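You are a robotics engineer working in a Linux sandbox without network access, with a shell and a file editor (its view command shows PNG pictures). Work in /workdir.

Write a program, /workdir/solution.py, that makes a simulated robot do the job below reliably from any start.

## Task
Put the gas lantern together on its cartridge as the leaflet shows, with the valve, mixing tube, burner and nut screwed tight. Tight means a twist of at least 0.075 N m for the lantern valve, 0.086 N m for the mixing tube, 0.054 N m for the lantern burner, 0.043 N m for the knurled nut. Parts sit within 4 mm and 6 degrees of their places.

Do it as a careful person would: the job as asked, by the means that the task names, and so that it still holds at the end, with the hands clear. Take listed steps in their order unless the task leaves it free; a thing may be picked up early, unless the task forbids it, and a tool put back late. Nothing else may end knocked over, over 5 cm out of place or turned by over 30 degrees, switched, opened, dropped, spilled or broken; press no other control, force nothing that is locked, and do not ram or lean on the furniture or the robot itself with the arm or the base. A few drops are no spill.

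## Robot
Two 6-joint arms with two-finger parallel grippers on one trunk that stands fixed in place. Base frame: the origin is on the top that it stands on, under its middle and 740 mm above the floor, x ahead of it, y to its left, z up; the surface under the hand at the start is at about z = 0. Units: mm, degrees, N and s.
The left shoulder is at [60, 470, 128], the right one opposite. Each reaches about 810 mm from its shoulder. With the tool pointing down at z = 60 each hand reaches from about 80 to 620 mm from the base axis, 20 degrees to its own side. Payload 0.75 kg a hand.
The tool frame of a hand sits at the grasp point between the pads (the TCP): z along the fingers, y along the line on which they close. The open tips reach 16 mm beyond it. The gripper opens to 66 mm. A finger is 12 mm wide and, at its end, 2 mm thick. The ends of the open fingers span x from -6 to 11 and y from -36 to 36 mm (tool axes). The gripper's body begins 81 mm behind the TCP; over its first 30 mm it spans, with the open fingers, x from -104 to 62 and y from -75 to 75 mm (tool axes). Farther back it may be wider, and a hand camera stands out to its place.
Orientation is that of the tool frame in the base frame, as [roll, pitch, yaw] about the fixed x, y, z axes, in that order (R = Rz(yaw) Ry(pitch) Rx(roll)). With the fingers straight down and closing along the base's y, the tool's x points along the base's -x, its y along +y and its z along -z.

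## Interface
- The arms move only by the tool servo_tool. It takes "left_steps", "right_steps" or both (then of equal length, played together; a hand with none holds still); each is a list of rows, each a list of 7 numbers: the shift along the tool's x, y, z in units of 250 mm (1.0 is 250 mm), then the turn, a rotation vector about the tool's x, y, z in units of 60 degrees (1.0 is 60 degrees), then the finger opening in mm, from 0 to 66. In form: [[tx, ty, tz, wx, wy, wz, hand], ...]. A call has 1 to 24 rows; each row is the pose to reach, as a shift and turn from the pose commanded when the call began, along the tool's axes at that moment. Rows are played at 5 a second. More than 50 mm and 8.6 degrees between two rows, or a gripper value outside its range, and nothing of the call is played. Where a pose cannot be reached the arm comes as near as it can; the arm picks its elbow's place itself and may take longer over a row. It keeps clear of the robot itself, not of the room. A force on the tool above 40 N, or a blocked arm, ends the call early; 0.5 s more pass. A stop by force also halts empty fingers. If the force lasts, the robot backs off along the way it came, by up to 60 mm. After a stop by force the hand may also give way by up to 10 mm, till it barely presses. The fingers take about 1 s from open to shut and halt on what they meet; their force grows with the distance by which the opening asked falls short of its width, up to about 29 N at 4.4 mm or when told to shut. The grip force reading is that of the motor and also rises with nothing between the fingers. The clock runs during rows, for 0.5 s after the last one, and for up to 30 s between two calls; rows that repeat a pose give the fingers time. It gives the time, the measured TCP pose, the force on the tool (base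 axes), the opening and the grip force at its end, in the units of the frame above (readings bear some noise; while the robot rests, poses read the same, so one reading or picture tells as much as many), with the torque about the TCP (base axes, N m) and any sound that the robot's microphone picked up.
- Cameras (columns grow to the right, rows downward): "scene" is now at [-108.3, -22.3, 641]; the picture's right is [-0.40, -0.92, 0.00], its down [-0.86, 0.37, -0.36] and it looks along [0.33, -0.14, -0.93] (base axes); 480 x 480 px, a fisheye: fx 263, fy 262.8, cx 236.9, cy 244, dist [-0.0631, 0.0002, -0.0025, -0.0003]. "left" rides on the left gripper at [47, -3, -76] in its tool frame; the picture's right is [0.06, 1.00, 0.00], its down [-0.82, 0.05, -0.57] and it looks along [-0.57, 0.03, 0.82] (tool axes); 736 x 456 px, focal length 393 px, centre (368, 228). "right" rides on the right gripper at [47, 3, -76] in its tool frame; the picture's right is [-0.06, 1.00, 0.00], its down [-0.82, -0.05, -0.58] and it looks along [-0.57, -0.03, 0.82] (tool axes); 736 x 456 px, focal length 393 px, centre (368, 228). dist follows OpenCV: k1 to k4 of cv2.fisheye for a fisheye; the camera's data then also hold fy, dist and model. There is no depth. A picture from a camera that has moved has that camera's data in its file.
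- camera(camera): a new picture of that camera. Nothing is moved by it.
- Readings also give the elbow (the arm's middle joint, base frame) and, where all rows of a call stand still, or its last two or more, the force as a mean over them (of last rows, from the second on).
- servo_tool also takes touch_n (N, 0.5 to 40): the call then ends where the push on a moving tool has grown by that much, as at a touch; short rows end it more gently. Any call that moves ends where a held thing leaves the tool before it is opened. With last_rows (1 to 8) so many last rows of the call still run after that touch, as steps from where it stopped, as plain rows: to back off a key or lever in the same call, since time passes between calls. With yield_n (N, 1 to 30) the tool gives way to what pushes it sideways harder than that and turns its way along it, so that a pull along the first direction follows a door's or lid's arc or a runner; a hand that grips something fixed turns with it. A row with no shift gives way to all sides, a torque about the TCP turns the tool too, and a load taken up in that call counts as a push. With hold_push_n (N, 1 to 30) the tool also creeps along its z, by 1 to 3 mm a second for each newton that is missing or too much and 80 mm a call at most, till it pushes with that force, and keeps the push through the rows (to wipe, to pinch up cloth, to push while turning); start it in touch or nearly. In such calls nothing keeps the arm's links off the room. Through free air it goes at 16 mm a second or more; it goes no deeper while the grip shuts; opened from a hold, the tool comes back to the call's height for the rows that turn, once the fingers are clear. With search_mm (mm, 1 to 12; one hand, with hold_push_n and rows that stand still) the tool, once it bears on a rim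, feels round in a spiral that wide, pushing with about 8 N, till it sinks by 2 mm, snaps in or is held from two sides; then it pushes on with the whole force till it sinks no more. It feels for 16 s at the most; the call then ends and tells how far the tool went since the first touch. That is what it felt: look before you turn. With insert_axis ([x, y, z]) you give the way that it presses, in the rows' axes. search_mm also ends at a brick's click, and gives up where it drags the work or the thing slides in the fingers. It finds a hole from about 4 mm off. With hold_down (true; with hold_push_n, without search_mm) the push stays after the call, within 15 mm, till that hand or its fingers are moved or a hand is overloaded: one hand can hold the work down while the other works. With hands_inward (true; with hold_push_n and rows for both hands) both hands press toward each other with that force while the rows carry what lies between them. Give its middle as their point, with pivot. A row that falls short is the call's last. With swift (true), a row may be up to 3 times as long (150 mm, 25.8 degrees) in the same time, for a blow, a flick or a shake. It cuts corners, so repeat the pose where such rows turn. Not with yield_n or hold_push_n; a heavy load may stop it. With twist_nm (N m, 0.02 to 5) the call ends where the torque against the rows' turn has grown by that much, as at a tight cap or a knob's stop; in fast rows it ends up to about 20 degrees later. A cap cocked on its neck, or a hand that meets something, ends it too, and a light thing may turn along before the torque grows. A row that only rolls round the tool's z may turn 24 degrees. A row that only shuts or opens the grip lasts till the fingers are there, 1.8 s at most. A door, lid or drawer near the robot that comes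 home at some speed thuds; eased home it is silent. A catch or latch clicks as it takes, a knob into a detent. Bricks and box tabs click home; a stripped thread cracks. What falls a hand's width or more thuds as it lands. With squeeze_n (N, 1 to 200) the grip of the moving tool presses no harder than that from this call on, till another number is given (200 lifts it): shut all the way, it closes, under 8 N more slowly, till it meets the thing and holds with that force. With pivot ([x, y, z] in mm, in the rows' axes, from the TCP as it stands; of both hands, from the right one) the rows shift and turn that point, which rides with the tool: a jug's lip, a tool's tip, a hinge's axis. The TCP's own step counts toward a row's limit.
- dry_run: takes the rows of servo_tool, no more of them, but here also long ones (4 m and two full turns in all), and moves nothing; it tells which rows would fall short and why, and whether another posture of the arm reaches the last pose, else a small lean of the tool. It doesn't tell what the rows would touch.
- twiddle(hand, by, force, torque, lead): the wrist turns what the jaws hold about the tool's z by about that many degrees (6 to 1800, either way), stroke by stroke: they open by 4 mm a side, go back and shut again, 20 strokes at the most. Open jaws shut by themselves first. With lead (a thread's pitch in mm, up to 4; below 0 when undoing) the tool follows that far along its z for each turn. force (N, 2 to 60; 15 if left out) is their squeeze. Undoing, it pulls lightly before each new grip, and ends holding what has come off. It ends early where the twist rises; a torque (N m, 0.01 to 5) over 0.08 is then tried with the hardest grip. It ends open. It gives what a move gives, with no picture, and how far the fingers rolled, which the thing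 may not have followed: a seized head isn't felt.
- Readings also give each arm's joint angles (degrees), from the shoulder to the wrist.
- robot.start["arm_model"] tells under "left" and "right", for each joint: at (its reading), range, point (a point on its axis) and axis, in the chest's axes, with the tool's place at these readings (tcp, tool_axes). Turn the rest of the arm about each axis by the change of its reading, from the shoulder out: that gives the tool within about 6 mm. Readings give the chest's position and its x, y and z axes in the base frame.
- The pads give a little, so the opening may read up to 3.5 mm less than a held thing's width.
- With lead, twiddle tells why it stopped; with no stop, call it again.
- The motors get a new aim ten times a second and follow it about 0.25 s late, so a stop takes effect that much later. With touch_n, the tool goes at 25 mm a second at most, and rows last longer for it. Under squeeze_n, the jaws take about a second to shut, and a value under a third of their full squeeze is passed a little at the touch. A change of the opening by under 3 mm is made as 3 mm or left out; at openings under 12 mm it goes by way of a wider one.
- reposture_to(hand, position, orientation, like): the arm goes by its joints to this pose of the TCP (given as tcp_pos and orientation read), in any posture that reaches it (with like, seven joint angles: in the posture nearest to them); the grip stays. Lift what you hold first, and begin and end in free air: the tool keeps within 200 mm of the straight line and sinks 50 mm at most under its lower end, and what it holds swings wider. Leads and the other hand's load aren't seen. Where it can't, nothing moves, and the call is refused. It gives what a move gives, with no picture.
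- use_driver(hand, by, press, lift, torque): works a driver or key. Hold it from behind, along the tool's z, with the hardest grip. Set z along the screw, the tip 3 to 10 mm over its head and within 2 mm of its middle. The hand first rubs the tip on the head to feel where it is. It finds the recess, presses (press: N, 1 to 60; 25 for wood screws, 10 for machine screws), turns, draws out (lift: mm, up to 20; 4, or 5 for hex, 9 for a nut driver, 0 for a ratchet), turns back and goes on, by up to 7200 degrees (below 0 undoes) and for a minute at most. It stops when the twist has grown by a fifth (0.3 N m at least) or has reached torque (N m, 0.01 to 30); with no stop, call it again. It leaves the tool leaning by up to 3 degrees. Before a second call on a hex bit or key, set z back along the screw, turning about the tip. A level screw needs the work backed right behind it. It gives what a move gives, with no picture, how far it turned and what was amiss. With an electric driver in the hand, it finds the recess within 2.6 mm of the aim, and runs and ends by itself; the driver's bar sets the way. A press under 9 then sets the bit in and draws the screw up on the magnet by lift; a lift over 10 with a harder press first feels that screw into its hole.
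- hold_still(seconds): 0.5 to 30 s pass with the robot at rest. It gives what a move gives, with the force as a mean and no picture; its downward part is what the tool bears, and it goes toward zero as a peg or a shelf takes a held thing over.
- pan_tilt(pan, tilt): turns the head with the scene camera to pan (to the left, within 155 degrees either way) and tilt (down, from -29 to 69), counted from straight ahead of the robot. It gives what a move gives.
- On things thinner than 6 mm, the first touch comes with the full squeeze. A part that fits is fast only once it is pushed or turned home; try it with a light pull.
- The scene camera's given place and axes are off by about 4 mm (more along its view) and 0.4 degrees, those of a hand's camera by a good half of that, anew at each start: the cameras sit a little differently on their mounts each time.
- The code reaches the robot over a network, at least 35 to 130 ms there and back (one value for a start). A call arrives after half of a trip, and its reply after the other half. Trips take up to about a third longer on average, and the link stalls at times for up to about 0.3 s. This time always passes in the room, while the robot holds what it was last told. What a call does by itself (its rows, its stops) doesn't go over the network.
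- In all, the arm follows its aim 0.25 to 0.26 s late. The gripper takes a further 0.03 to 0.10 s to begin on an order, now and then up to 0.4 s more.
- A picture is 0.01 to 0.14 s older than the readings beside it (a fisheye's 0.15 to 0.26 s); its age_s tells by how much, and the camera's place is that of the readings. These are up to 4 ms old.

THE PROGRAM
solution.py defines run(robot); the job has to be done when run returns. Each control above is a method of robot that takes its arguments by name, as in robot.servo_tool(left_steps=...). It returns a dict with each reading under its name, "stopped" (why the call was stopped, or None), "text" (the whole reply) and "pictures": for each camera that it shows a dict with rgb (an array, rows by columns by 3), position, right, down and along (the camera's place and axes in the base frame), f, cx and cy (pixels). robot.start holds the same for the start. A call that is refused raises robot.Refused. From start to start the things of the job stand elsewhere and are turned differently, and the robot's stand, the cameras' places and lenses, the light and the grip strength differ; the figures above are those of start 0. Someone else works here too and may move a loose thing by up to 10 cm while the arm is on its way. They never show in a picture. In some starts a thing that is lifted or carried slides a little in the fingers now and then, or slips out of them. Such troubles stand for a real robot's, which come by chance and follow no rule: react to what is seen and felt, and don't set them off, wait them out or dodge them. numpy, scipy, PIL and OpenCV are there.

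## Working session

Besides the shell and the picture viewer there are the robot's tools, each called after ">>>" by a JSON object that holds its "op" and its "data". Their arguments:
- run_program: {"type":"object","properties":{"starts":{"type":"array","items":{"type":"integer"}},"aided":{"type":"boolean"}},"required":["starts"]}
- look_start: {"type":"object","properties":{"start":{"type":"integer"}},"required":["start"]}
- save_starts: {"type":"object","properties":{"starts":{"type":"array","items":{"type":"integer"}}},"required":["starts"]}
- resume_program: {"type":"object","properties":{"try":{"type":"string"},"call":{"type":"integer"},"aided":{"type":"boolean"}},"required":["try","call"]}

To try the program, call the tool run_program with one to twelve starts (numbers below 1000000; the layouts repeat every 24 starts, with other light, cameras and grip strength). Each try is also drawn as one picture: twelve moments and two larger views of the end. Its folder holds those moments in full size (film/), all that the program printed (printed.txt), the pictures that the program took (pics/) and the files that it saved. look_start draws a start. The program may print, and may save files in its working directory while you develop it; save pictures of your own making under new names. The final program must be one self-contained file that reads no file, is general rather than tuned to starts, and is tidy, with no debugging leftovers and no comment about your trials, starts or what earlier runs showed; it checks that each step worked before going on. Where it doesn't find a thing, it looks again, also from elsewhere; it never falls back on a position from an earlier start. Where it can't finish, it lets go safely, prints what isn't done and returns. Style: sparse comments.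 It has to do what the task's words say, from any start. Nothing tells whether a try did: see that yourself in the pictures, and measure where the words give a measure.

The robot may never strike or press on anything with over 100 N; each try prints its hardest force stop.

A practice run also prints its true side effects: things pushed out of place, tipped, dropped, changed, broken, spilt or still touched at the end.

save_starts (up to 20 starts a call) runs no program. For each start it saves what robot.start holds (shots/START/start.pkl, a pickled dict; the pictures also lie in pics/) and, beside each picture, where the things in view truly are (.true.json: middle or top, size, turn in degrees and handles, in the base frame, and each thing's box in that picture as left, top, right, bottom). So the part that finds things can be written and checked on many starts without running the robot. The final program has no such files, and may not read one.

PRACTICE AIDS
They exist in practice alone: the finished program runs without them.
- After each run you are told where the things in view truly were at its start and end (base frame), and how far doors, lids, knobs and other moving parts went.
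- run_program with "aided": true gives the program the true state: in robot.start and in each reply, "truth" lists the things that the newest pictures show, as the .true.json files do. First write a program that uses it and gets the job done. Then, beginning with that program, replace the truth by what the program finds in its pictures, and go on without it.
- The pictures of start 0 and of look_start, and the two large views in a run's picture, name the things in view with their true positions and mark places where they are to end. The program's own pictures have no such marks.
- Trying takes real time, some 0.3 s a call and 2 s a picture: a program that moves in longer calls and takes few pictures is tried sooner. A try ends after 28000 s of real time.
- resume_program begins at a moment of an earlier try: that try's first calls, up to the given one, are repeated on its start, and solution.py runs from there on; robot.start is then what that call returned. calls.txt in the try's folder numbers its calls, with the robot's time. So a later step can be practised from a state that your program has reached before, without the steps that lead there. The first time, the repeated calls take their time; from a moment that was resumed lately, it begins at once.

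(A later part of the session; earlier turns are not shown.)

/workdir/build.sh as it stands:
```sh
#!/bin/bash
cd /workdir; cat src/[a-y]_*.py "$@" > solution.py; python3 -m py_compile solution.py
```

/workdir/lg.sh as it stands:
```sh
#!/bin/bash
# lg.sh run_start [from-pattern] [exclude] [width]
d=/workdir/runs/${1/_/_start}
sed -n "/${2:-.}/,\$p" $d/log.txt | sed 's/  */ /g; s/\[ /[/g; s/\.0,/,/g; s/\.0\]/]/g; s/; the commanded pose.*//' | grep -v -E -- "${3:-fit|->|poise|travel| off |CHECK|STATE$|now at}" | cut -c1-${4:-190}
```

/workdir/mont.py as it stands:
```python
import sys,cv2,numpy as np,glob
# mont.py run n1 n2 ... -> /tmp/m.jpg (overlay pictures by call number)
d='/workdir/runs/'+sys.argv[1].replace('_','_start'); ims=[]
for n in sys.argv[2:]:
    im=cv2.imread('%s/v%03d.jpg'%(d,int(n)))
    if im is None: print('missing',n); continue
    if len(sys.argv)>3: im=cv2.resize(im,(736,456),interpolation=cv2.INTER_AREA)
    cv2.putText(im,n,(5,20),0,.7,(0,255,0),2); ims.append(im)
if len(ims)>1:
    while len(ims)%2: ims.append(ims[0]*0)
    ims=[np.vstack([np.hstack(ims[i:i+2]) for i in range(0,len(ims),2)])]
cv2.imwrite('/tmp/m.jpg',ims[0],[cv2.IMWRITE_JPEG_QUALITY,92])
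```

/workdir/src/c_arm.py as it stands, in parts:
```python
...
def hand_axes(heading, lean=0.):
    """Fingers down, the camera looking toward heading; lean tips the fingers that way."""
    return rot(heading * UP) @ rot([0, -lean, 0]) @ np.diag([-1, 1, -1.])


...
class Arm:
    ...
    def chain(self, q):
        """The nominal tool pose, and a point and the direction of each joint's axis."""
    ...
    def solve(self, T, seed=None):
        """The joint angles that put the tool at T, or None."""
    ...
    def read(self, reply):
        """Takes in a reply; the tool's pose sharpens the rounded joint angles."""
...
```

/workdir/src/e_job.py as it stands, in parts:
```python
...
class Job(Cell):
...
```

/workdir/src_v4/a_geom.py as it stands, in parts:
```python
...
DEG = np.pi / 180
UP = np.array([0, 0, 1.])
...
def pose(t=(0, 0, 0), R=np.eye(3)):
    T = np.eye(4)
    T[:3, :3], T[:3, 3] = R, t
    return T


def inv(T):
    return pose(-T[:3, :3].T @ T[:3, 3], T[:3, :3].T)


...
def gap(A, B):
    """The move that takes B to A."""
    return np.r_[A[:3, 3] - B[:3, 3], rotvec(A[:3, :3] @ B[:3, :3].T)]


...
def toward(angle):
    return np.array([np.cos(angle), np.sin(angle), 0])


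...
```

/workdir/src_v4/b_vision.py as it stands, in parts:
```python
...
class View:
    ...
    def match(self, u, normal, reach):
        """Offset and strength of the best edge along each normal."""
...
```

>>> {"op": "run_program", "data": {"starts": [20,22,23,24,27,29,31,37], "aided": true}}

```text
start 20: the program ran to its end; ended at 1673 s after 813 calls; force stops 0; side effects: none; picture: runs/034_start20/film.png
truly, at the start (base frame, mm): globe seat middle [31.0, 298.0, 8.0], turned -124.0 degrees; mesh mantle middle [170.0, 277.0, 15.0], turned -105.0 degrees; wire guard middle [298.0, -154.0, 36.0], turned -114.0 degrees; glass globe middle [288.0, -286.0, 50.0], turned -74.0 degrees; heat shield middle [168.0, -125.0, 7.0], turned -92.0 degrees; lantern hood middle [129.0, -284.0, 13.0], turned -102.0 degrees; lantern valve middle [85.0, 188.0, 22.0], turned -84.0 degrees; mixing tube middle [328.0, 130.0, 28.0], turned -63.0 degrees; lantern burner middle [219.0, 258.0, 47.0], turned -67.0 degrees; knurled nut middle [75.0, -128.0, 10.0], turned -86.0 degrees; gas cartridge middle [178.0, 0.0, 48.0], turned -90.0 degrees; jet holder middle [167.0, 133.0, 6.0], turned -125.0 degrees; lantern leaflet middle [496.0, -314.0, 133.0], turned -85.0 degrees
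truly, at the end (base frame, mm): globe seat middle [168.0, 4.0, 124.0], turned -121.0 degrees; wire guard middle [169.0, 5.0, 155.0], turned -133.0 degrees; glass globe middle [168.0, 3.0, 169.0], turned -44.0 degrees; lantern hood middle [168.0, 4.0, 237.0], turned -126.0 degrees; knurled nut middle [168.0, 5.0, 259.0], turned -125.0 degrees; lantern leaflet middle [496.0, -314.0, 133.0], turned -85.0 degrees; jet holder middle [167.0, 133.0, 6.0], turned -125.0 degrees
nut: the fingers did not get hold of it
nut: the fingers did not get hold of it
The lantern is put together.

start 22: the program ran to its end; ended at 1405 s after 683 calls; force stops 0; side effects: none; picture: runs/034_start22/film.png
truly, at the start (base frame, mm): globe seat middle [6.0, 296.0, 8.0], turned -78.0 degrees; mesh mantle middle [108.0, 318.0, 15.0], turned -121.0 degrees; wire guard middle [248.0, -131.0, 36.0], turned -102.0 degrees; glass globe middle [275.0, -296.0, 50.0], turned -113.0 degrees; heat shield middle [127.0, -142.0, 7.0], turned -112.0 degrees; lantern hood middle [47.0, -270.0, 13.0], turned -92.0 degrees; lantern valve middle [45.0, 188.0, 22.0], turned -115.0 degrees; mixing tube middle [354.0, 58.0, 28.0], turned -96.0 degrees; lantern burner middle [195.0, 329.0, 47.0], turned -68.0 degrees; knurled nut middle [156.0, -259.0, 10.0], turned -110.0 degrees; lantern leaflet middle [467.0, -205.0, 133.0], turned -85.0 degrees; gas cartridge middle [178.0, 0.0, 48.0], turned -90.0 degrees; jet holder middle [241.0, 142.0, 6.0], turned -79.0 degrees
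truly, at the end (base frame, mm): globe seat middle [175.0, -2.0, 124.0], turned -55.0 degrees; wire guard middle [174.0, -1.0, 155.0], turned -71.0 degrees; glass globe middle [175.0, -2.0, 169.0], turned -77.0 degrees; lantern hood middle [175.0, -3.0, 237.0], turned -110.0 degrees; knurled nut middle [175.0, -2.0, 259.0], turned -107.0 degrees; lantern leaflet middle [467.0, -205.0, 133.0], turned -85.0 degrees; jet holder middle [241.0, 142.0, 6.0], turned -79.0 degrees
The lantern is put together.

start 23: the program ran to its end; ended at 1514 s after 706 calls; force stops 0; side effects: none; picture: runs/034_start23/film.png
truly, at the start (base frame, mm): globe seat middle [93.0, 308.0, 8.0], turned -83.0 degrees; mesh mantle middle [198.0, 297.0, 15.0], turned -112.0 degrees; wire guard middle [295.0, -164.0, 36.0], turned -83.0 degrees; glass globe middle [305.0, -280.0, 50.0], turned -52.0 degrees; heat shield middle [177.0, -197.0, 7.0], turned -75.0 degrees; lantern hood middle [17.0, -282.0, 13.0], turned -122.0 degrees; lantern valve middle [41.0, 172.0, 22.0], turned -108.0 degrees; mixing tube middle [345.0, 44.0, 28.0], turned -121.0 degrees; lantern burner middle [329.0, 167.0, 47.0], turned -107.0 degrees; knurled nut middle [5.0, -134.0, 10.0], turned -81.0 degrees; gas cartridge middle [178.0, 0.0, 48.0], turned -90.0 degrees; lantern leaflet middle [483.0, -351.0, 133.0], turned -93.0 degrees; jet holder middle [178.0, 209.0, 6.0], turned -81.0 degrees
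truly, at the end (base frame, mm): globe seat middle [170.0, 2.0, 124.0], turned -92.0 degrees; wire guard middle [170.0, 3.0, 155.0], turned -95.0 degrees; glass globe middle [170.0, 2.0, 169.0], turned -13.0 degrees; lantern hood middle [170.0, 2.0, 237.0], turned -147.0 degrees; knurled nut middle [170.0, 2.0, 259.0], turned -90.0 degrees; lantern leaflet middle [483.0, -351.0, 133.0], turned -93.0 degrees; jet holder middle [178.0, 210.0, 6.0], turned -81.0 degrees
nut: stopped in row 6 (right hand): the held thing left the tool; the commanded pose is now the measured one
The lantern is put together.

start 24: the program ran to its end; ended at 1685 s after 842 calls; force stops 0; side effects: none; picture: runs/034_start24/film.png
truly, at the start (base frame, mm): globe seat middle [1.0, 225.0, 8.0], turned -90.0 degrees; mesh mantle middle [272.0, 276.0, 15.0], turned -87.0 degrees; wire guard middle [267.0, -214.0, 36.0], turned -82.0 degrees; glass globe middle [266.0, -317.0, 50.0], turned -88.0 degrees; heat shield middle [125.0, -134.0, 7.0], turned -90.0 degrees; lantern hood middle [150.0, -314.0, 13.0], turned -77.0 degrees; lantern valve middle [93.0, 201.0, 22.0], turned -87.0 degrees; mixing tube middle [264.0, 188.0, 28.0], turned -87.0 degrees; lantern burner middle [356.0, 257.0, 47.0], turned -89.0 degrees; knurled nut middle [13.0, -180.0, 10.0], turned -110.0 degrees; gas cartridge middle [178.0, 0.0, 48.0], turned -90.0 degrees; lantern leaflet middle [433.0, -369.0, 133.0], turned -89.0 degrees; jet holder middle [169.0, 204.0, 6.0], turned -77.0 degrees
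truly, at the end (base frame, mm): globe seat middle [174.0, -2.0, 124.0], turned 65.0 degrees; mesh mantle middle [175.0, -4.0, 199.0], turned -126.0 degrees; wire guard middle [175.0, -1.0, 155.0], turned -18.0 degrees; glass globe middle [175.0, -3.0, 169.0], turned -49.0 degrees; heat shield middle [175.0, -4.0, 226.0], turned -94.0 degrees; lantern hood middle [174.0, -3.0, 237.0], turned -61.0 degrees; mixing tube middle [175.0, -3.0, 147.0], turned -147.0 degrees; lantern burner middle [175.0, -3.0, 212.0], turned -130.0 degrees; knurled nut middle [175.0, -3.0, 259.0], turned -168.0 degrees; lantern leaflet middle [433.0, -369.0, 133.0], turned -89.0 degrees; jet holder middle [169.0, 204.0, 6.0], turned -77.0 degrees
nut: it is not where it was
nut: out of reach
The lantern is put together.

start 27: the program ran to its end; ended at 2006 s after 944 calls; force stops 0; side effects: none; picture: runs/034_start27/film.png
truly, at the start (base frame, mm): globe seat middle [43.0, 201.0, 8.0], turned -80.0 degrees; mesh mantle middle [269.0, 276.0, 15.0], turned -106.0 degrees; wire guard middle [345.0, -49.0, 36.0], turned -95.0 degrees; glass globe middle [268.0, -275.0, 50.0], turned -97.0 degrees; heat shield middle [118.0, -129.0, 7.0], turned -81.0 degrees; lantern hood middle [126.0, -314.0, 13.0], turned -120.0 degrees; lantern valve middle [54.0, 93.0, 22.0], turned -69.0 degrees; mixing tube middle [326.0, 98.0, 28.0], turned -62.0 degrees; lantern burner middle [368.0, 217.0, 47.0], turned -88.0 degrees; knurled nut middle [22.0, -94.0, 10.0], turned -126.0 degrees; gas cartridge middle [178.0, 0.0, 48.0], turned -90.0 degrees; jet holder middle [140.0, 128.0, 6.0], turned -124.0 degrees; lantern leaflet middle [442.0, -330.0, 133.0], turned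 -90.0 degrees
truly, at the end (base frame, mm): globe seat middle [171.0, 3.0, 124.0], turned -71.0 degrees; wire guard middle [171.0, 2.0, 155.0], turned -118.0 degrees; glass globe middle [171.0, 3.0, 169.0], turned -66.0 degrees; lantern hood middle [171.0, 2.0, 237.0], turned -118.0 degrees; mixing tube middle [171.0, 3.0, 147.0], turned -114.0 degrees; knurled nut middle [171.0, 3.0, 259.0], turned -168.0 degrees; lantern leaflet middle [442.0, -330.0, 133.0], turned -90.0 degrees; jet holder middle [140.0, 128.0, 6.0], turned -124.0 degrees
valve: it is not where it was
shield: stopped in row 5 (right hand): the held thing left the tool; the commanded pose is now the measured one
shield: it is not seen in the hand
shield: it is not seen in the hand
hood: out of reach
hood: out of reach
The lantern is put together.

start 29: the program ran to its end; ended at 1705 s after 832 calls; force stops 0; side effects: none; picture: runs/034_start29/film.png
truly, at the start (base frame, mm): globe seat middle [83.0, 300.0, 8.0], turned -119.0 degrees; mesh mantle middle [266.0, 235.0, 15.0], turned -106.0 degrees; wire guard middle [339.0, -54.0, 36.0], turned -78.0 degrees; glass globe middle [292.0, -322.0, 50.0], turned -91.0 degrees; heat shield middle [198.0, -135.0, 7.0], turned -58.0 degrees; lantern hood middle [63.0, -281.0, 13.0], turned -106.0 degrees; lantern valve middle [75.0, 143.0, 22.0], turned -70.0 degrees; mixing tube middle [350.0, 43.0, 28.0], turned -98.0 degrees; lantern burner middle [380.0, 151.0, 47.0], turned -103.0 degrees; knurled nut middle [48.0, -114.0, 10.0], turned -75.0 degrees; lantern leaflet middle [500.0, -277.0, 133.0], turned -91.0 degrees; gas cartridge middle [178.0, 0.0, 48.0], turned -90.0 degrees; jet holder middle [164.0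, 181.0, 6.0], turned -117.0 degrees
truly, at the end (base frame, mm): globe seat middle [168.0, 2.0, 124.0], turned -116.0 degrees; wire guard middle [169.0, 1.0, 155.0], turned -122.0 degrees; glass globe middle [167.0, 2.0, 169.0], turned -48.0 degrees; lantern hood middle [168.0, 2.0, 237.0], turned -121.0 degrees; knurled nut middle [169.0, 2.0, 259.0], turned -90.0 degrees; lantern leaflet middle [500.0, -277.0, 133.0], turned -91.0 degrees; jet holder middle [164.0, 181.0, 6.0], turned -117.0 degrees
guard: it is not where it was
globe: it does not go on
The lantern is put together.

start 31: the program ran to its end; ended at 1139 s after 517 calls; force stops 0; side effects: none; picture: runs/034_start31/film.png
truly, at the start (base frame, mm): globe seat middle [58.0, 208.0, 8.0], turned -83.0 degrees; mesh mantle middle [247.0, 329.0, 15.0], turned -110.0 degrees; wire guard middle [231.0, -132.0, 36.0], turned -89.0 degrees; glass globe middle [229.0, -270.0, 50.0], turned -100.0 degrees; heat shield middle [97.0, -104.0, 7.0], turned -84.0 degrees; lantern hood middle [23.0, -223.0, 13.0], turned -102.0 degrees; lantern valve middle [-10.0, 100.0, 22.0], turned -97.0 degrees; mixing tube middle [227.0, 185.0, 28.0], turned -79.0 degrees; lantern burner middle [379.0, 211.0, 47.0], turned -108.0 degrees; knurled nut middle [30.0, -130.0, 10.0], turned -104.0 degrees; lantern leaflet middle [424.0, -235.0, 133.0], turned -90.0 degrees; gas cartridge middle [178.0, 50.0, 48.0], turned -90.0 degrees; jet holder middle [158.0, 261.0, 6.0], turned -90.0 degrees
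truly, at the end (base frame, mm): globe seat middle [171.0, 52.0, 124.0], turned -75.0 degrees; mesh mantle middle [85.0, -290.0, 14.0], turned -8.0 degrees; wire guard middle [231.0, -132.0, 36.0], turned -89.0 degrees; glass globe middle [229.0, -270.0, 50.0], turned -100.0 degrees; heat shield middle [97.0, -104.0, 7.0], turned -84.0 degrees; lantern hood middle [23.0, -223.0, 13.0], turned -102.0 degrees; mixing tube middle [171.0, 51.0, 147.0], turned -105.0 degrees; lantern burner middle [171.0, 51.0, 212.0], turned -142.0 degrees; knurled nut middle [30.0, -130.0, 10.0], turned -104.0 degrees; lantern leaflet middle [424.0, -235.0, 133.0], turned -90.0 degrees; jet holder middle [158.0, 262.0, 6.0], turned -90.0 degrees
mantle: it does not sit right
mantle: it was not found
mantle: it was not found
mantle: out of reach
mantle: out of reach
mantle: out of reach
mantle: out of reach
mantle: out of reach
mantle: out of reach
mantle: out of reach
Not done: mantle, guard, globe, shield, hood, nut

start 37: the program ran to its end; ended at 1541 s after 726 calls; force stops 1, the hardest at 44 N; side effects: none; picture: runs/034_start37/film.png
truly, at the start (base frame, mm): globe seat middle [82.0, 278.0, 8.0], turned -113.0 degrees; mesh mantle middle [202.0, 260.0, 15.0], turned -98.0 degrees; wire guard middle [277.0, -134.0, 36.0], turned -80.0 degrees; glass globe middle [286.0, -294.0, 50.0], turned -103.0 degrees; heat shield middle [137.0, -148.0, 7.0], turned -112.0 degrees; lantern hood middle [102.0, -282.0, 13.0], turned -87.0 degrees; lantern valve middle [56.0, 144.0, 22.0], turned -94.0 degrees; mixing tube middle [293.0, 97.0, 28.0], turned -65.0 degrees; lantern burner middle [334.0, 169.0, 47.0], turned -58.0 degrees; knurled nut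 middle [42.0, -105.0, 10.0], turned -115.0 degrees; lantern leaflet middle [480.0, -242.0, 133.0], turned -82.0 degrees; gas cartridge middle [178.0, 0.0, 48.0], turned -90.0 degrees; jet holder middle [230.0, 160.0, 6.0], turned -106.0 degrees
truly, at the end (base frame, mm): globe seat middle [175.0, 5.0, 124.0], turned -122.0 degrees; wire guard middle [175.0, 7.0, 155.0], turned -81.0 degrees; glass globe middle [175.0, 6.0, 169.0], turned -72.0 degrees; lantern hood middle [175.0, 5.0, 237.0], turned -96.0 degrees; knurled nut middle [175.0, 4.0, 259.0], turned -122.0 degrees; lantern leaflet middle [480.0, -242.0, 133.0], turned -82.0 degrees; jet holder middle [230.0, 160.0, 6.0], turned -106.0 degrees
globe: stopped in row 3 (right hand): the force on the tool passed its limit at 44 N (the readings are from after the stop); the commanded pose is now the measured one
The lantern is put together.
```

```bash
cd /workdir; echo 31; ./lg.sh 034_31 "plan mantle" "fit|->|poise| off |CHECK|STATE$|now at" 200 | head -50; echo 37;  ./lg.sh 034_37 "plan globe" "fit|->|poise| off |CHECK|STATE$|now at" | head -32
```

```text
31
[372] plan mantle 44.0 left [0. -36.64 -74.87] 
[372] travel spare -6 via 2
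[385] closed [0.29 0.7 1.64] width 26.8
[388] held [-0.26 -0.05 27.74] [-0.19 0.09] width 26.8 T([246, 330] z[36, 66] y-111.0 t0 @388)
[388] vantage 1.14 [-38.84 -3.49 0. ]
[388] travel spare -1 via 1
[390] vantage True True foot [-40.15 -3.35 273.48] lag1 0.1 q6 1.0 Mz 0.0 w 26.8 in [-0.22 -0.03 27.56] [-0.03 0.06] T([131, 48] z[274, 304] y-149.0 t1 @390)
[397] gate foot [0.7 -2.31 250.59] lag1 -0.1 q6 -4.6 Mz -0.02 w 27.1
[401] rests foot [-0.57 0.27 180.03] lag1 -0.3 q6 -4.5 Mz -0.03 w 25.1
[405] travel spare 2 via 0
[407] travel spare 34 via 0
[409] travel spare 23 via 0
[411] TROUBLE mantle it does not sit right < assemble mount w [66, 66]
[412] truth T([85, -290] z[-6, 34] y-8.0 t90 @412) T([179, 52] z[0, 95] y-89.0 t0 @412)
[412] travel spare 63 via 0
[414] travel spare 26 via 0
[416] travel spare 26 via 0
[418] travel spare 0 via 0
[420] travel spare 11 via 1
[422] travel spare 13 via 0
[424] travel spare 16 via 0
[425] travel spare 26 via 0
[427] travel spare 0 via 0
[429] travel spare -12 via 2
[432] travel spare -4 via 2
[434] STATE mantle MISSING T([85, -290] z[-6, 34] y-8.0 t90 @434)
[434] TROUBLE mantle it was not found < assemble mount w [66, 66]
[435] truth T([85, -290] z[-6, 34] y-8.0 t90 @435) T([179, 52] z[0, 95] y-89.0 t0 @435)
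[435] travel spare 20 via 0
[437] travel spare 26 via 0
[439] travel spare 26 via 0
[441] travel spare 0 via 0
[443] travel spare 12 via 1
[445] travel spare -0 via 0
[447] travel spare 0 via 0
[448] travel spare 26 via 0
[450] travel spare -0 via 0
[452] travel spare -2 via 1
[454] travel spare 12 via 1
[456] travel spare 0 via 0
[458] STATE mantle MISSING T([85, -290] z[-6, 34] y-8.0 t90 @458)
[458] TROUBLE mantle it was not found < assemble mount w [66, 66]
[459] truth T([85, -290] z[-6, 34] y-8.0 t90 @459) T([179, 52] z[0, 95] y-89.0 t0 @459)
[459] travel spare 14 via 0
[461] travel spare 26 via 0
[463] travel spare 26 via 0
[465] travel spare 0 via 0
[467] travel spare 9 via 0
[469] travel spare 53 via 0
[470] travel spare -1 via 0
37
[433] plan globe 37.6 right [30. 38.49 77.01] 
[433] travel spare 2 via 0
[434] travel spare 4 via 0
[440] REPLY servo_tool stopped in row 3 (right hand): the force on the tool passed its limit at 44 N (the reading []
[440] TROUBLE globe stopped in row 3 (right hand): the force on the tool passed its limit at 44 N (the readings are from after the stop)
[441] truth T([293, -294] z[-1, 108] y-102.0 t8 @441) T([181, 2] z[0, 95] y-89.0 t0 @441)
[441] plan globe 34.6 right [30. 38.48 77.01] 
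[441] travel spare 0 via 0
[451] closed [-0.11 -1.77 -0.25] width 59.1
[454] held [40.8 -1.12 84.95] [-29.14 1.14] width 59.1 T([277, -304] z[32, 132] y-103.0 t0 @454)
[454] vantage 0.90 [-22.46 -97.34 0. ]
[454] travel spare 8 via 0
[456] vantage True True foot [-23.07 -99.62 271.73] lag1 0.4 q6 1.1 Mz 0.01 w 59.1 in [41.09 -0.79 84.99] [-29.4 0.76] T([150, -96] z[271, 372] y-64.0 t1 @456)
[465] gate foot [-0.1 2.57 184.12] lag1 0.2 q6 0.9 Mz 0.01 w 59.1
[472] gate foot [-0.09 0.52 120.15] lag1 0.3 q6 0.8 Mz 0.0 w 59.1
[474] rests foot [0.26 0.28 119.5 ] lag1 0.4 q6 0.7 Mz 0.04 w 59.1
[478] inspect [-0.7 1.71 -0.28] [0.09 -0.78] T([172, 2] z[119, 219] y-65.0 t0 @478) T([181, 2] z[0, 95] y-89.0 t0 @478)
[478] plan shield 40.8 right [15. 76.95 76.95] 
[478] travel spare 4 via 1
[488] closed [0.54 -0.25 -1.15] width 20.7
[491] held [3.09 0.04 21.57] [-14.49 0.02] width 20.7 T([135, -156] z[34, 48] y-112.0 t0 @491)
[491] vantage 1.07 [52.91 -22.51 0. ]
[491] travel spare -3 via 2
[493] vantage True True foot [53.9 -24.17 273.52] lag1 0.1 q6 -6.3 Mz -0.01 w 20.7 in [3.08 0.04 21.58] [-14.52 0.09] T([226, -22] z[273, 288] y-111.0 t0 @493)
[500] gate foot [-0.26 1.07 252.07] lag1 0.1 q6 1.5 Mz 0.02 w 20.7
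[504] rests foot [-0.37 -1.28 219.31] lag1 0.4 q6 1.6 Mz 0.0 w 20.7
[508] inspect [-0.12 -0.45 -0.34] [-0.12 -0.21] T([172, 1] z[219, 233] y-112.0 t0 @508) T([181, 2] z[0, 95] y-89.0 t0 @508)
[508] plan hood 40.8 right [15. 77.92 76.97] 
[508] travel spare -1 via 1
[520] closed [-0.19 0.87 1.18] width 34.0
[523] held [7.56 0.05 32.72] [-15.53 -0.02] width 34.0 T([99, -288] z[36, 61] y-87.0 t0 @523)
[523] vantage 0.64 [107.77 -45.81 0. ]
```

```bash
cd /workdir; grep -h "turned" runs/034*/log.txt | grep -v free | sed 's/\[.*\] *turned//' | tr '\n' ';'; echo; grep -c regrip runs/034*/log.txt; echo 29; ./lg.sh 034_29 "plan globe" "fit|->|poise| off |CHECK|STATE$|now at" | head -40
```

```text
 3.00 of 3.2 tight; 3.03 of 3.2 tight; 2.99 of 3.2 tight; 6.31 of 6.7 tight; 3.00 of 3.2 tight; 3.02 of 3.2 tight; 3.02 of 3.2 tight; 6.02 of 6.7 tight; 6.03 of 6.7 tight; 2.98 of 3.2 tight; 3.04 of 3.2 tight; 3.00 of 3.2 tight; 6.06 of 6.7 tight; 6.08 of 6.7 tight; 3.04 of 3.2 tight; 3.86 of 3.2 slips; 3.89 of 3.2 tight; 3.00 of 3.2 tight; 6.06 of 6.7 tight; 6.07 of 6.7 tight; 2.97 of 3.2 tight; 3.03 of 3.2 tight; 3.03 of 3.2 tight; 6.05 of 6.7 tight; 6.06 of 6.7 tight; 2.98 of 3.2 tight; 3.04 of 3.2 tight; 3.01 of 3.2 tight; 6.03 of 6.7 tight; 6.05 of 6.7 tight; 3.00 of 3.2 tight; 3.03 of 3.2 tight; 2.99 of 3.2 tight; 3.01 of 3.2 tight; 3.04 of 3.2 tight; 3.03 of 3.2 tight; 6.08 of 6.7 tight; 6.10 of 6.7 tight;
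runs/034_start20/log.txt:2
runs/034_start22/log.txt:0
runs/034_start23/log.txt:0
runs/034_start24/log.txt:0
runs/034_start27/log.txt:3
runs/034_start29/log.txt:1
runs/034_start31/log.txt:0
runs/034_start37/log.txt:0
29
[453] plan globe 37.7 right [30. 33.31 77.81] 
[453] travel spare 4 via 0
[465] closed [-0.87 -0.29 -0.08] width 58.3
[468] held [39.39 0.14 85.36] [-28.82 -0.16] width 58.3 T([282, -329] z[33, 134] y-91.0 t0 @468)
[468] vantage 0.90 [-21.09 -97.65 0. ]
[468] travel spare 10 via 0
[470] vantage False True foot [-21.92 -98.66 273.93] lag1 0.4 q6 0.7 Mz 0.05 w 58.3 in [39.39 0.14 85.36] [-28.82 -0.16] T([146, -99] z[268, 371] y-47.0 t2 @470)
[479] gate foot [-0.6 2.9 183.8] lag1 0.2 q6 0.7 Mz -0.02 w 58.3
[484] gate foot [0.27 1.71 126.99] lag1 1.0 q6 0.5 Mz -0.01 w 58.3
[491] gate foot [0.34 2.55 126.88] lag1 0.9 q6 0.4 Mz 0.06 w 58.3
[495] gate foot [2.53 1.24 127.48] lag1 1.1 q6 0.4 Mz -0.07 w 58.3
[501] gate foot [-1.85 2.37 127.63] lag1 1.1 q6 1.7 Mz 0.03 w 58.6
[506] gate foot [0.99 4.01 123.2 ] lag1 0.6 q6 0.7 Mz 0.01 w 58.3
[510] gate foot [-0.55 -0.05 127.24] lag1 1.0 q6 0.1 Mz 0.02 w 58.3
[517] gate foot [-0.95 4.27 126.83] lag1 1.0 q6 0.6 Mz 0.02 w 58.6
[521] gate foot [0.91 0.24 127.11] lag1 1.0 q6 -0.0 Mz -0.04 w 58.3
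[525] gate foot [2.98 3.58 127.08] lag1 1.0 q6 0.0 Mz -0.02 w 58.3
[532] gate foot [-2.8 -0.31 127.5 ] lag1 1.1 q6 1.1 Mz 0.01 w 58.3
[537] gate foot [0.41 4.17 122.44] lag1 0.5 q6 0.7 Mz -0.01 w 58.3
[542] gate foot [0.56 -0.31 127.12] lag1 0.9 q6 0.6 Mz -0.05 w 58.6
[547] gate foot [-2.06 4.09 127.28] lag1 0.9 q6 1.1 Mz 0.05 w 58.6
[554] gate foot [3.89 0.38 128. ] lag1 0.9 q6 0.4 Mz -0.03 w 58.3
[555] TROUBLE globe it does not go on < assemble mount lower w [16.8, 58.3]
[556] truth T([171, -3] z[126, 230] y-47.0 t3 @556) T([178, 1] z[0, 95] y-90.0 t0 @556)
[557] vantage 0.90 [-21.09 -97.65 0. ]
[557] travel spare 2 via 1
[559] vantage True True foot [-19.39 -99.63 272.86] lag1 -1.6 q6 0.8 Mz 0.05 w 58.3 in [43.59 -0.19 88.53] [-30.08 0.09] T([149, -97] z[272, 375] y-47.0 t2 @559)
[568] gate foot [-0.13 1.1 182.63] lag1 0.2 q6 0.7 Mz -0.01 w 58.3
[575] gate foot [-1.13 -0.17 119.18] lag1 0.2 q6 0.4 Mz -0.01 w 58.3
[577] rests foot [-1.01 0.37 119.06] lag1 0.3 q6 0.4 Mz -0.02 w 58.3
[581] inspect [-0.87 0.02 0.82] [-0.35 -0.19] T([168, 2] z[119, 219] y-47.0 t0 @581) T([178, 1] z[0, 95] y-90.0 t0 @581)
[581] plan shield 39.2 right [15. 53.58 77.76] 
[581] travel spare 1 via 2
[593] closed [0.18 -0.92 0.11] width 20.4
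[596] held [3.09 0.04 22.72] [-14.69 0.02] width 20.4 T([195, -141] z[36, 50] y-58.0 t0 @596)
[596] vantage 1.07 [53.22 -21.76 0. ]
[596] travel spare -2 via 2
[598] vantage True True foot [53.92 -23.3 273.25] lag1 0.1 q6 -7.0 Mz 0.03 w 20.4 in [3.71 0.01 23.51] [-14.6 0.16] T([223, -22] z[272, 287] y-30.0 t0 @598)
[603] gate foot [-0.07 1.5 257.46] lag1 0.7 q6 0.4 Mz -0.02 w 20.4
[610] gate foot [0.36 1.33 252.76] lag1 0.2 q6 0.6 Mz 0.03 w 20.4
```

```bash
cd /workdir; ./lg.sh 034_31 "^\[390\]" "XXX" 170 | head -64; python3 mont.py 034_31 390 395 398 405
```

```text
[390] fit mantle score 0.55 n 181 share 0.72 d 111 (0.1s)
[390] fit mantle score 0.55 n 180 share 0.73 d 111 (0.1s)
[390] -> mantle True surprise 0.3 moved [0.01 0.04 0.17] [-0.14 -0.09 -0. ]
[390] fit burner score 0.52 n 178 share 0.92 d 219 (0.1s)
[390] fit burner score 0.53 n 174 share 0.92 d 220 (0.1s)
[390] -> burner True surprise 3.1 moved [0.43 -0.05 0.88] [0.03 -0.09 0. ]
[390] fit seat score 0.67 n 400 share 0.78 d 268 (0.1s)
[390] -> seat True surprise 1.4 moved [0.04 0.16 -0.02] [0.01 -0.01 -0. ]
[390] fit tube score 0.66 n 55 share 1.00 d 264 (0.0s)
[390] fit tube score 0.67 n 57 share 1.00 d 264 (0.0s)
[390] -> tube True surprise 0.7 moved [-0.05 0.02 -0.03] [0. -0.01 0. ]
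[390] vantage True True foot [-40.15 -3.35 273.48] lag1 0.1 q6 1.0 Mz 0.0 w 26.8 in [-0.22 -0.03 27.56] [-0.03 0.06] T([131, 48] z[274, 304] y-149.0 t1 @390)
[393] fit mantle score 0.58 n 181 share 0.72 d 111 (0.2s)
[393] fit mantle score 0.58 n 180 share 0.72 d 111 (0.1s)
[393] -> mantle True surprise 0.1 moved [-0.05 0.04 -0.01] [0.07 0.09 -0. ]
[393] fit burner score 0.59 n 120 share 1.00 d 212 (0.1s)
[393] fit burner score 0.58 n 122 share 1.00 d 212 (0.1s)
[393] -> burner True surprise 0.2 moved [0.04 -0.04 0.05] [-0.01 -0.03 0. ]
[393] fit seat score 0.68 n 351 share 0.69 d 261 (0.1s)
[393] -> seat True surprise 0.1 moved [0.01 0.02 0.01] [0. -0. -0.]
[393] fit tube score 0.70 n 30 share 1.00 d 259 (0.0s)
[393] fit tube score 0.70 n 30 share 1.00 d 259 (0.0s)
[393] -> tube False surprise 208.6 moved [0. 0. 0.] [0. 0. 0.]
[393] -> tube True surprise 7.5 moved [1.51 -5.28 0.01] [0. -0.01 0.02]
[394] poise [-1.25 -0.32 -2.01] [-0.02 0.15 -0.4 -0.29 0.23 0.11]
[395] poise [-0.77 0.68 -0.97] [-0.08 0.12 -0.19 0.02 -0.1 -0.11]
[396] poise [-0.29 0.26 0.2 ] [0.02 0.08 0.04 -0.09 -0.11 -0.03]
[397] gate foot [0.7 -2.31 250.59] lag1 -0.1 q6 -4.6 Mz -0.02 w 27.1
[398] fit mantle score 0.29 n 193 share 0.77 d 113 (0.2s)
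[398] fit mantle score 0.55 n 175 share 0.69 d 103 (0.1s)
[398] fit burner score 0.60 n 152 share 1.00 d 190 (0.1s)
[398] -> burner False surprise 259.5 moved [0. 0. 0.] [0. 0. 0.]
[398] -> burner True surprise 8.0 moved [-1.34 5.22 0.09] [-0.02 -0.04 0.02]
[398] fit seat score 0.68 n 364 share 0.63 d 239 (0.1s)
[398] -> seat True surprise 0.1 moved [-0.04 0.02 0.01] [-0. 0.01 0.07]
[398] fit tube score 0.73 n 30 share 1.00 d 237 (0.0s)
[398] fit tube score 0.71 n 28 share 1.00 d 237 (0.0s)
[398] -> tube False surprise 203.5 moved [0. 0. 0.] [0. 0. 0.]
[398] -> tube True surprise 5.1 moved [0.98 -4.4 0. ] [0. -0. 0.07]
[400] poise [0.13 0.5 0.99] [0.03 0.13 0.19 0.01 -0.29 0.05]
[401] rests foot [-0.57 0.27 180.03] lag1 -0.3 q6 -4.5 Mz -0.03 w 25.1
[405] fit seat score 0.68 n 388 share 0.69 d 211 (0.1s)
[405] -> seat False surprise 36.1 moved [0. 0. 0.] [0. 0. 0.]
[405] -> seat True surprise 5.0 moved [-0.97 4.48 -0.08] [-0. 0.01 0.11]
[405] fit burner score 0.68 n 132 share 1.00 d 163 (0.1s)
[405] -> burner True surprise 1.7 moved [-0.02 0.01 -0.21] [-0.06 -0. -0.23]
[405] fit tube score 0.68 n 61 share 1.00 d 208 (0.0s)
[405] fit tube score 0.69 n 61 share 1.00 d 208 (0.0s)
[405] -> tube True surprise 0.5 moved [-0.02 0.06 0.01] [0.03 -0. -0.46]
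[405] fit mantle score 0.26 n 158 share 1.00 d 152 (0.0s)
[405] fit mantle score 0.39 n 144 share 1.00 d 154 (0.0s)
[405] travel spare 2 via 0
[407] fit seat score 0.60 n 436 share 1.00 d 304 (0.1s)
[407] fit seat score 0.60 n 433 share 1.00 d 304 (0.1s)
[407] -> seat True surprise 0.7 moved [0.02 -0. -0.07] [0.01 -0. -0.03]
[407] fit burner score 0.64 n 96 share 1.00 d 262 (0.0s)
[407] -> burner True surprise 0.9 moved [-0.02 0. -0.23] [-0. -0. -0.19]
[407] fit tube score 0.69 n 70 share 1.00 d 301 (0.0s)
[407] fit tube score 0.69 n 70 share 1.00 d 301 (0.0s)
[407] -> tube True surprise 0.0 moved [0.01 0. -0. ] [-0. -0.01 0.05]
[407] fit mantle score 0.29 n 98 share 1.00 d 249 (0.0s)
[407] fit mantle score 0.31 n 97 share 1.00 d 254 (0.0s)
[407] travel spare 34 via 0
[409] fit seat score 0.58 n 445 share 1.00 d 302 (0.2s)
missing 395[ WARN:0@0.025] global loadsave.cpp:275 findDecoder imread_('/workdir/runs/034_start31/v395.jpg'): can't open/read file: check file path/integrity
```

View /tmp/m.jpg

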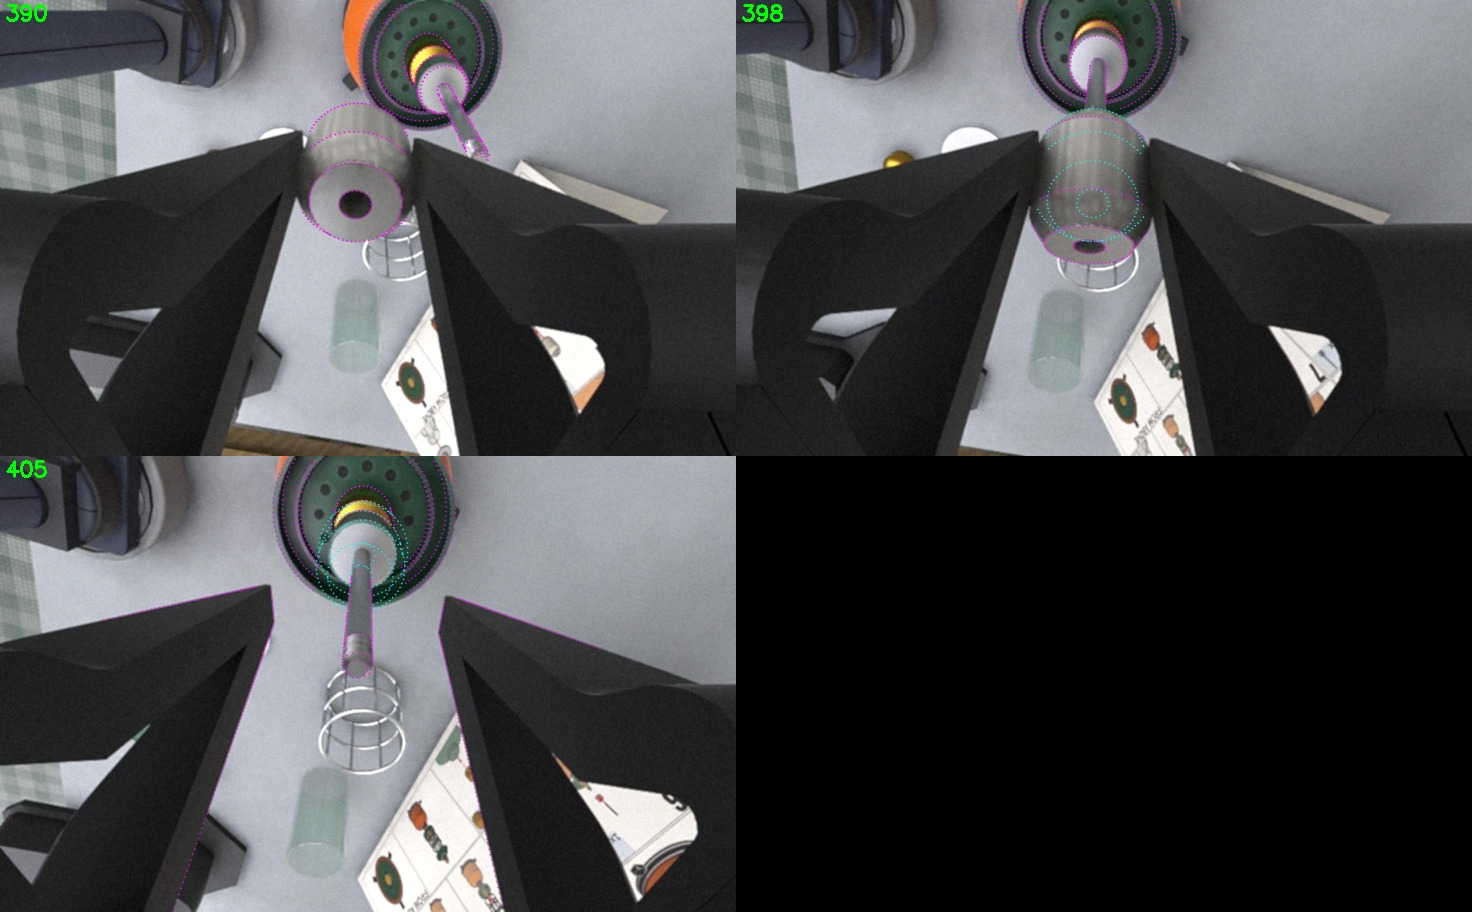

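```bash
cd /workdir; ./lg.sh 034_31 "^\[47[0-9]\]" "fit|->|poise| off |CHECK|STATE$|now at|truth|travel" 230 | head -30; cat > dev/miss.py <<'E'
import re,glob,sys,collections
for f in sorted(glob.glob(sys.argv[1])):
    calls=collections.OrderedDict(); cur=None; phase=''
    L=open(f).read().split('\n'); out=[]; sur=[]
    for l in L:
        m=re.match(r'\[(\d+)\]\s+(.*)',l)
        if not m: continue
        n,t=int(m.group(1)),m.group(2)
        if t.startswith('plan '): cur=t.split()[1]; phase='take'
        if t.startswith('held'): phase='carry'
        if t.startswith('gate'): phase='gate'
        if t.startswith('rests'): phase='rest'
        if t.startswith('TROUBLE') or t.startswith('CHECKPOINT '+str(cur)) and 'held' not in t: phase='x'
        c=calls.setdefault(n,dict(fit={},ok=set(),cur=cur,phase=phase))
        m=re.match(r'fit (\w+) score ([\d.]+) n (\d+)',t)
        if m: c['fit'].setdefault(m.group(1),[]).append((float(m.group(2)),int(m.group(3))))
        m=re.match(r'-> (\w+) (True|False) surprise ([\d.]+) moved \[(.*?)\]',t)
        if m and m.group(2)=='True':
            if m.group(1) in c.get('no',()) and m.group(1)!=cur and phase!='x': sur.append('%d:%s(%s/%s)n%d k%d %.1f'%(n,m.group(1),cur,phase,c['fit'][m.group(1)][-1][1],len(c['ok']-{cur}),max(abs(float(v)) for v in m.group(4).split())))
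            c['ok'].add(m.group(1))
        elif m: c.setdefault('no',set()).add(m.group(1))
    for n,c in calls.items():
        if c['cur'] in c['fit'] and c['cur'] not in c['ok'] and c['phase'] in('carry','gate') and c['cur']!='globe': out.append('%d:%s/%s%s'%(n,c['cur'],c['phase'],c['fit'][c['cur']][0][0]))
    print(f[5:-8],'MISS',' '.join(out)[:300],'\n     JUMP',' '.join(sur)[:400])
E
python3 dev/miss.py 'runs/03[14]*/log.txt'
```

```text
[472] STATE mantle LYING [87.16 -290.03]
[472] plan mantle 5.2 right [-70. 180. -27.3] lying
[477] REPLY servo_tool ["right hand out of reach, approached as far as the arm can: row 4 (row 4: the arm would meet the robot's body; short by 7.0 mm and 0.0 degrees)"]
[477] TROUBLE mantle out of reach < assemble mount take straddle glide follow send w [66, 42]
[478] plan mantle 1.3 right [-70. 180. -27.3] lying
[483] REPLY servo_tool ["right hand out of reach, approached as far as the arm can: row 4 (row 4: the arm would meet the robot's body; short by 7.0 mm and 0.0 degrees)"]
[483] TROUBLE mantle out of reach < assemble mount take straddle glide follow send w [66, 42]
[484] plan mantle -7.9 right [-70. 180. -27.3] lying
[489] REPLY servo_tool ["right hand out of reach, approached as far as the arm can: row 4 (row 4: the arm would meet the robot's body; short by 7.0 mm and 0.0 degrees)"]
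[489] TROUBLE mantle out of reach < assemble mount take straddle glide follow send w [66, 42]
[490] plan mantle -23.0 right [-70. 180. -27.3] lying
[495] REPLY servo_tool ["right hand out of reach, approached as far as the arm can: row 4 (row 4: the arm would meet the robot's body; short by 4.0 mm and 0.0 degrees)"]
[495] TROUBLE mantle out of reach < assemble mount take straddle glide follow send w [66, 42]
[496] plan mantle -44.1 right [-70. 180. -27.3] lying
[501] REPLY servo_tool ["right hand out of reach, approached as far as the arm can: row 4 (row 4: the arm would meet the robot's body; short by 7.0 mm and 0.0 degrees)"]
[501] TROUBLE mantle out of reach < assemble mount take straddle glide follow send w [66, 42]
[502] plan mantle -71.2 right [-70. 180. -27.3] lying
[507] REPLY servo_tool ["right hand out of reach, approached as far as the arm can: row 4 (row 4: the arm would meet the robot's body; short by 7.0 mm and 0.0 degrees)"]
[507] TROUBLE mantle out of reach < assemble mount take straddle glide follow send w [66, 42]
[508] plan mantle -104.3 right [-70. 180. -27.31] lying
[513] REPLY servo_tool ["right hand out of reach, approached as far as the arm can: row 4 (row 4: the arm would meet the robot's body; short by 7.0 mm and 0.0 degrees)"]
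[513] TROUBLE mantle out of reach < assemble mount take straddle glide follow send w [66, 42]
[517] END ['mantle', 'guard', 'globe', 'shield', 'hood', 'nut'] cpu 132.05917536
031_start11 MISS  
     JUMP 
031_start13 MISS 572:shield/gate0.49 578:shield/gate0.5 584:shield/gate0.5 
     JUMP 272:seat(tube/rest)n825 k0 4.0 764:hood(nut/rest)n310 k0 1.3
031_start14 MISS  
     JUMP 
031_start15 MISS  
     JUMP 628:hood(nut/rest)n294 k0 7.0 710:hood(nut/rest)n267 k0 5.0
031_start16 MISS  
     JUMP 421:globe(guard/take)n173 k0 4.5 421:hood(guard/take)n163 k1 6.0
031_start17 MISS  
     JUMP 
031_start18 MISS  
     JUMP 
031_start19 MISS  
     JUMP 228:seat(tube/rest)n830 k0 3.4 290:seat(burner/gate)n538 k0 2.8
034_start20 MISS  
     JUMP 556:hood(nut/gate)n276 k0 1.5
034_start22 MISS 413:guard/gate0.35 
     JUMP 124:cartridge(valve/rest)n154 k0 3.2 541:hood(nut/gate)n267 k0 1.8
034_start23 MISS  
     JUMP 
034_start24 MISS  
     JUMP 482:tube(burner/rest)n31 k1 5.9 485:seat(burner/rest)n445 k0 5.7
034_start27 MISS 570:shield/carry0.47 
     JUMP 711:hood(nut/gate)n331 k0 1.3
034_start29 MISS 431:guard/carry0.36 
     JUMP 673:hood(nut/gate)n258 k0 2.1
034_start31 MISS 398:mantle/gate0.29 
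     JUMP 393:tube(mantle/carry)n30 k2 5.3 398:burner(mantle/gate)n152 k0 5.2 398:tube(mantle/gate)n28 k2 4.4 405:seat(mantle/rest)n388 k0 4.5
034_start37 MISS  
     JUMP 
```

```bash
cd /workdir; cat > dev/x11.py <<'E'
def run(robot):
    import json
    c=Job(robot); arm=c.arms[1]; res=[]
    now=arm.chain(arm.q)[0]; first=True
    rng=np.random.default_rng(0)
    while len(res)<260:
        a=rng.uniform(-20,110)*DEG; r=rng.uniform(90,240)
        p=arm.shoulder*[1,1,0]+r*toward(a)+rng.uniform(18,60)*UP
        T=pose(p,hand_axes(a+rng.uniform(-165,165)*DEG,rng.choice([0,0,20,-20,32,-32])*DEG))
        q=arm.solve(T)
        if q is None: continue
        path=[arm.q+(q-arm.q)*k/8 for k in range(1,9)]
        steps=[gap(inv(now)@arm.chain(s)[0],np.eye(4)) for s in path]
        steps=[[*(d[:3]/250).tolist(),*(d[3:]/(60*DEG)).tolist(),42] for d in steps]
        try: out=robot.dry_run(right_steps=steps)
        except robot.Refused as e: print('refused',e); res.append((q.tolist(),'refused')); continue
        if len(res)<6: print({k:v for k,v in out.items() if k!='pictures'})
        res.append((q.tolist(),out['text']))
    json.dump(res,open('dry.json','w'))
E
./build.sh src/z_debug.py dev/x11.py
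```

```text
(no output)
```

>>> {"op": "run_program", "data": {"starts": [0], "aided": true}}

```text
start 0: the program ran to its end; ended at 36 s after 260 calls; force stops 0; side effects: none; picture: runs/035_start0/film.png
truly, at the start (base frame, mm): globe seat middle [1.0, 225.0, 8.0], turned -90.0 degrees; mesh mantle middle [272.0, 276.0, 15.0], turned -87.0 degrees; wire guard middle [267.0, -214.0, 36.0], turned -82.0 degrees; glass globe middle [265.0, -318.0, 50.0], turned -88.0 degrees; heat shield middle [125.0, -134.0, 7.0], turned -90.0 degrees; lantern hood middle [150.0, -314.0, 13.0], turned -77.0 degrees; lantern valve middle [93.0, 201.0, 22.0], turned -87.0 degrees; mixing tube middle [265.0, 188.0, 28.0], turned -87.0 degrees; lantern burner middle [356.0, 257.0, 47.0], turned -89.0 degrees; knurled nut middle [13.0, -180.0, 10.0], turned -110.0 degrees; gas cartridge middle [178.0, 0.0, 48.0], turned -90.0 degrees; lantern leaflet middle [433.0, -369.0, 133.0], turned -89.0 degrees; jet holder middle [169.0, 204.0, 6.0], turned -77.0 degrees
truly, at the end (base frame, mm): globe seat middle [1.0, 225.0, 8.0], turned -90.0 degrees; mesh mantle middle [272.0, 276.0, 15.0], turned -87.0 degrees; wire guard middle [267.0, -214.0, 36.0], turned -82.0 degrees; glass globe middle [265.0, -318.0, 50.0], turned -88.0 degrees; heat shield middle [125.0, -134.0, 7.0], turned -90.0 degrees; lantern hood middle [150.0, -314.0, 13.0], turned -77.0 degrees; lantern valve middle [93.0, 201.0, 22.0], turned -87.0 degrees; mixing tube middle [265.0, 188.0, 28.0], turned -87.0 degrees; lantern burner middle [356.0, 257.0, 47.0], turned -89.0 degrees; knurled nut middle [13.0, -180.0, 10.0], turned -110.0 degrees; gas cartridge middle [178.0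, 0.0, 48.0], turned -90.0 degrees; lantern leaflet middle [433.0, -369.0, 133.0], turned -89.0 degrees; jet holder middle [169.0, 204.0, 6.0], turned -77.0 degrees
 'foot_top_z': [0.0, 95.0]}, {'name': 'lantern leaflet', 'centre': [433.0, -369.0, 133.0], 'size': [420.0, 193.0, 265.0], 'yaw': -89.0, 'tilt': 0, 'foot_top_z': [0.0, 265.0]}, {'name': 'jet holder', 'centre': [169.0, 204.0, 6.0], 'size': [44.0, 44.0, 12.0], 'yaw': -77.0, 'tilt': 0, 'foot_top_z': [0.0, 12.0]}]}
{'stopped': None, 'text': 'right hand would fall short: row 7, 8 (row 7: joint 6 at its end (1 is at the shoulder); short by 7.0 mm and 48.0 degrees; another posture of the arm reaches the last pose)', 'right hand would fall short': 'row 7, 8 (row 7: joint 6 at its end (1 is at the shoulder); short by 7.0 mm and 48.0 degrees; another posture of the arm reaches the last pose)', 'truth': [{'name': 'globe seat', 'centre': [1.0, 225.0, 8.0], 'size': [84.0, 84.0, 15.0], 'yaw': -90.0, 'tilt': 0, 'foot_top_z': [0.0, 15.0]}, {'name': 'mesh mantle', 'centre': [272.0, 276.0, 15.0], 'size': [28.0, 28.0, 30.0], 'yaw': -87.0, 'tilt': 0, 'foot_top_z': [0.0, 30.0]}, {'name': 'wire guard', 'centre': [267.0, -214.0, 36.0], 'size': [76.0, 76.0, 72.0], 'yaw': -82.0, 'tilt': 0, 'foot_top_z': [0.0, 72.0]}, {'name': 'glass globe', 'centre': [265.0, -318.0, 50.0], 'size': [60.0, 60.0, 100.0], 'yaw': -88.0, 'tilt': 0, 'foot_top_z': [0.0, 100.0]}, {'name': 'heat shield', 'centre': [125.0, -134.0, 7.0], 'size': [66.0, 66.0, 14.0], 'yaw': -90.0, 'tilt': 0, 'foot_top_z': [0.0, 14.0]}, {'name': 'lantern hood', 'centre': [150.0, -314.0, 13.0], 'size': [94.0, 94.0, 25.0], 'yaw': -77.0, 'tilt': 0, 'foot_top_z': [0.0, 25.0]}, {'name': 'lantern valve', 'centre': [93.0, 201.0, 22.0], 'size': [32.0, 51.0, 44.0], 'yaw': -87.0, 'tilt': 0, 'foot_top_z':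 [0.0, 44.0]}, {'name': 'mixing tube', 'centre': [265.0, 188.0, 28.0], 'size': [28.0, 28.0, 55.0], 'yaw': -87.0, 'tilt': 0, 'foot_top_z': [0.0, 55.0]}, {'name': 'lantern burner', 'centre': [356.0, 257.0, 47.0], 'size': [24.0, 24.0, 94.0], 'yaw': -89.0, 'tilt': 0, 'foot_top_z': [0.0, 94.0]}, {'name': 'knurled nut', 'centre': [13.0, -180.0, 10.0], 'size': [26.0, 26.0, 20.0], 'yaw': -110.0, 'tilt': 0, 'foot_top_z': [0.0, 20.0]}, {'name': 'gas cartridge', 'centre': [178.0, 0.0, 48.0], 'size': [135.0, 131.0, 95.0], 'yaw': -90.0, 'tilt': 0, 'foot_top_z': [0.0, 95.0]}, {'name': 'lantern leaflet', 'centre': [433.0, -369.0, 133.0], 'size': [420.0, 193.0, 265.0], 'yaw': -89.0, 'tilt': 0, 'foot_top_z': [0.0, 265.0]}, {'name': 'jet holder', 'centre': [169.0, 204.0, 6.0], 'size': [44.0, 44.0, 12.0], 'yaw': -77.0, 'tilt': 0, 'foot_top_z': [0.0, 12.0]}]}
```

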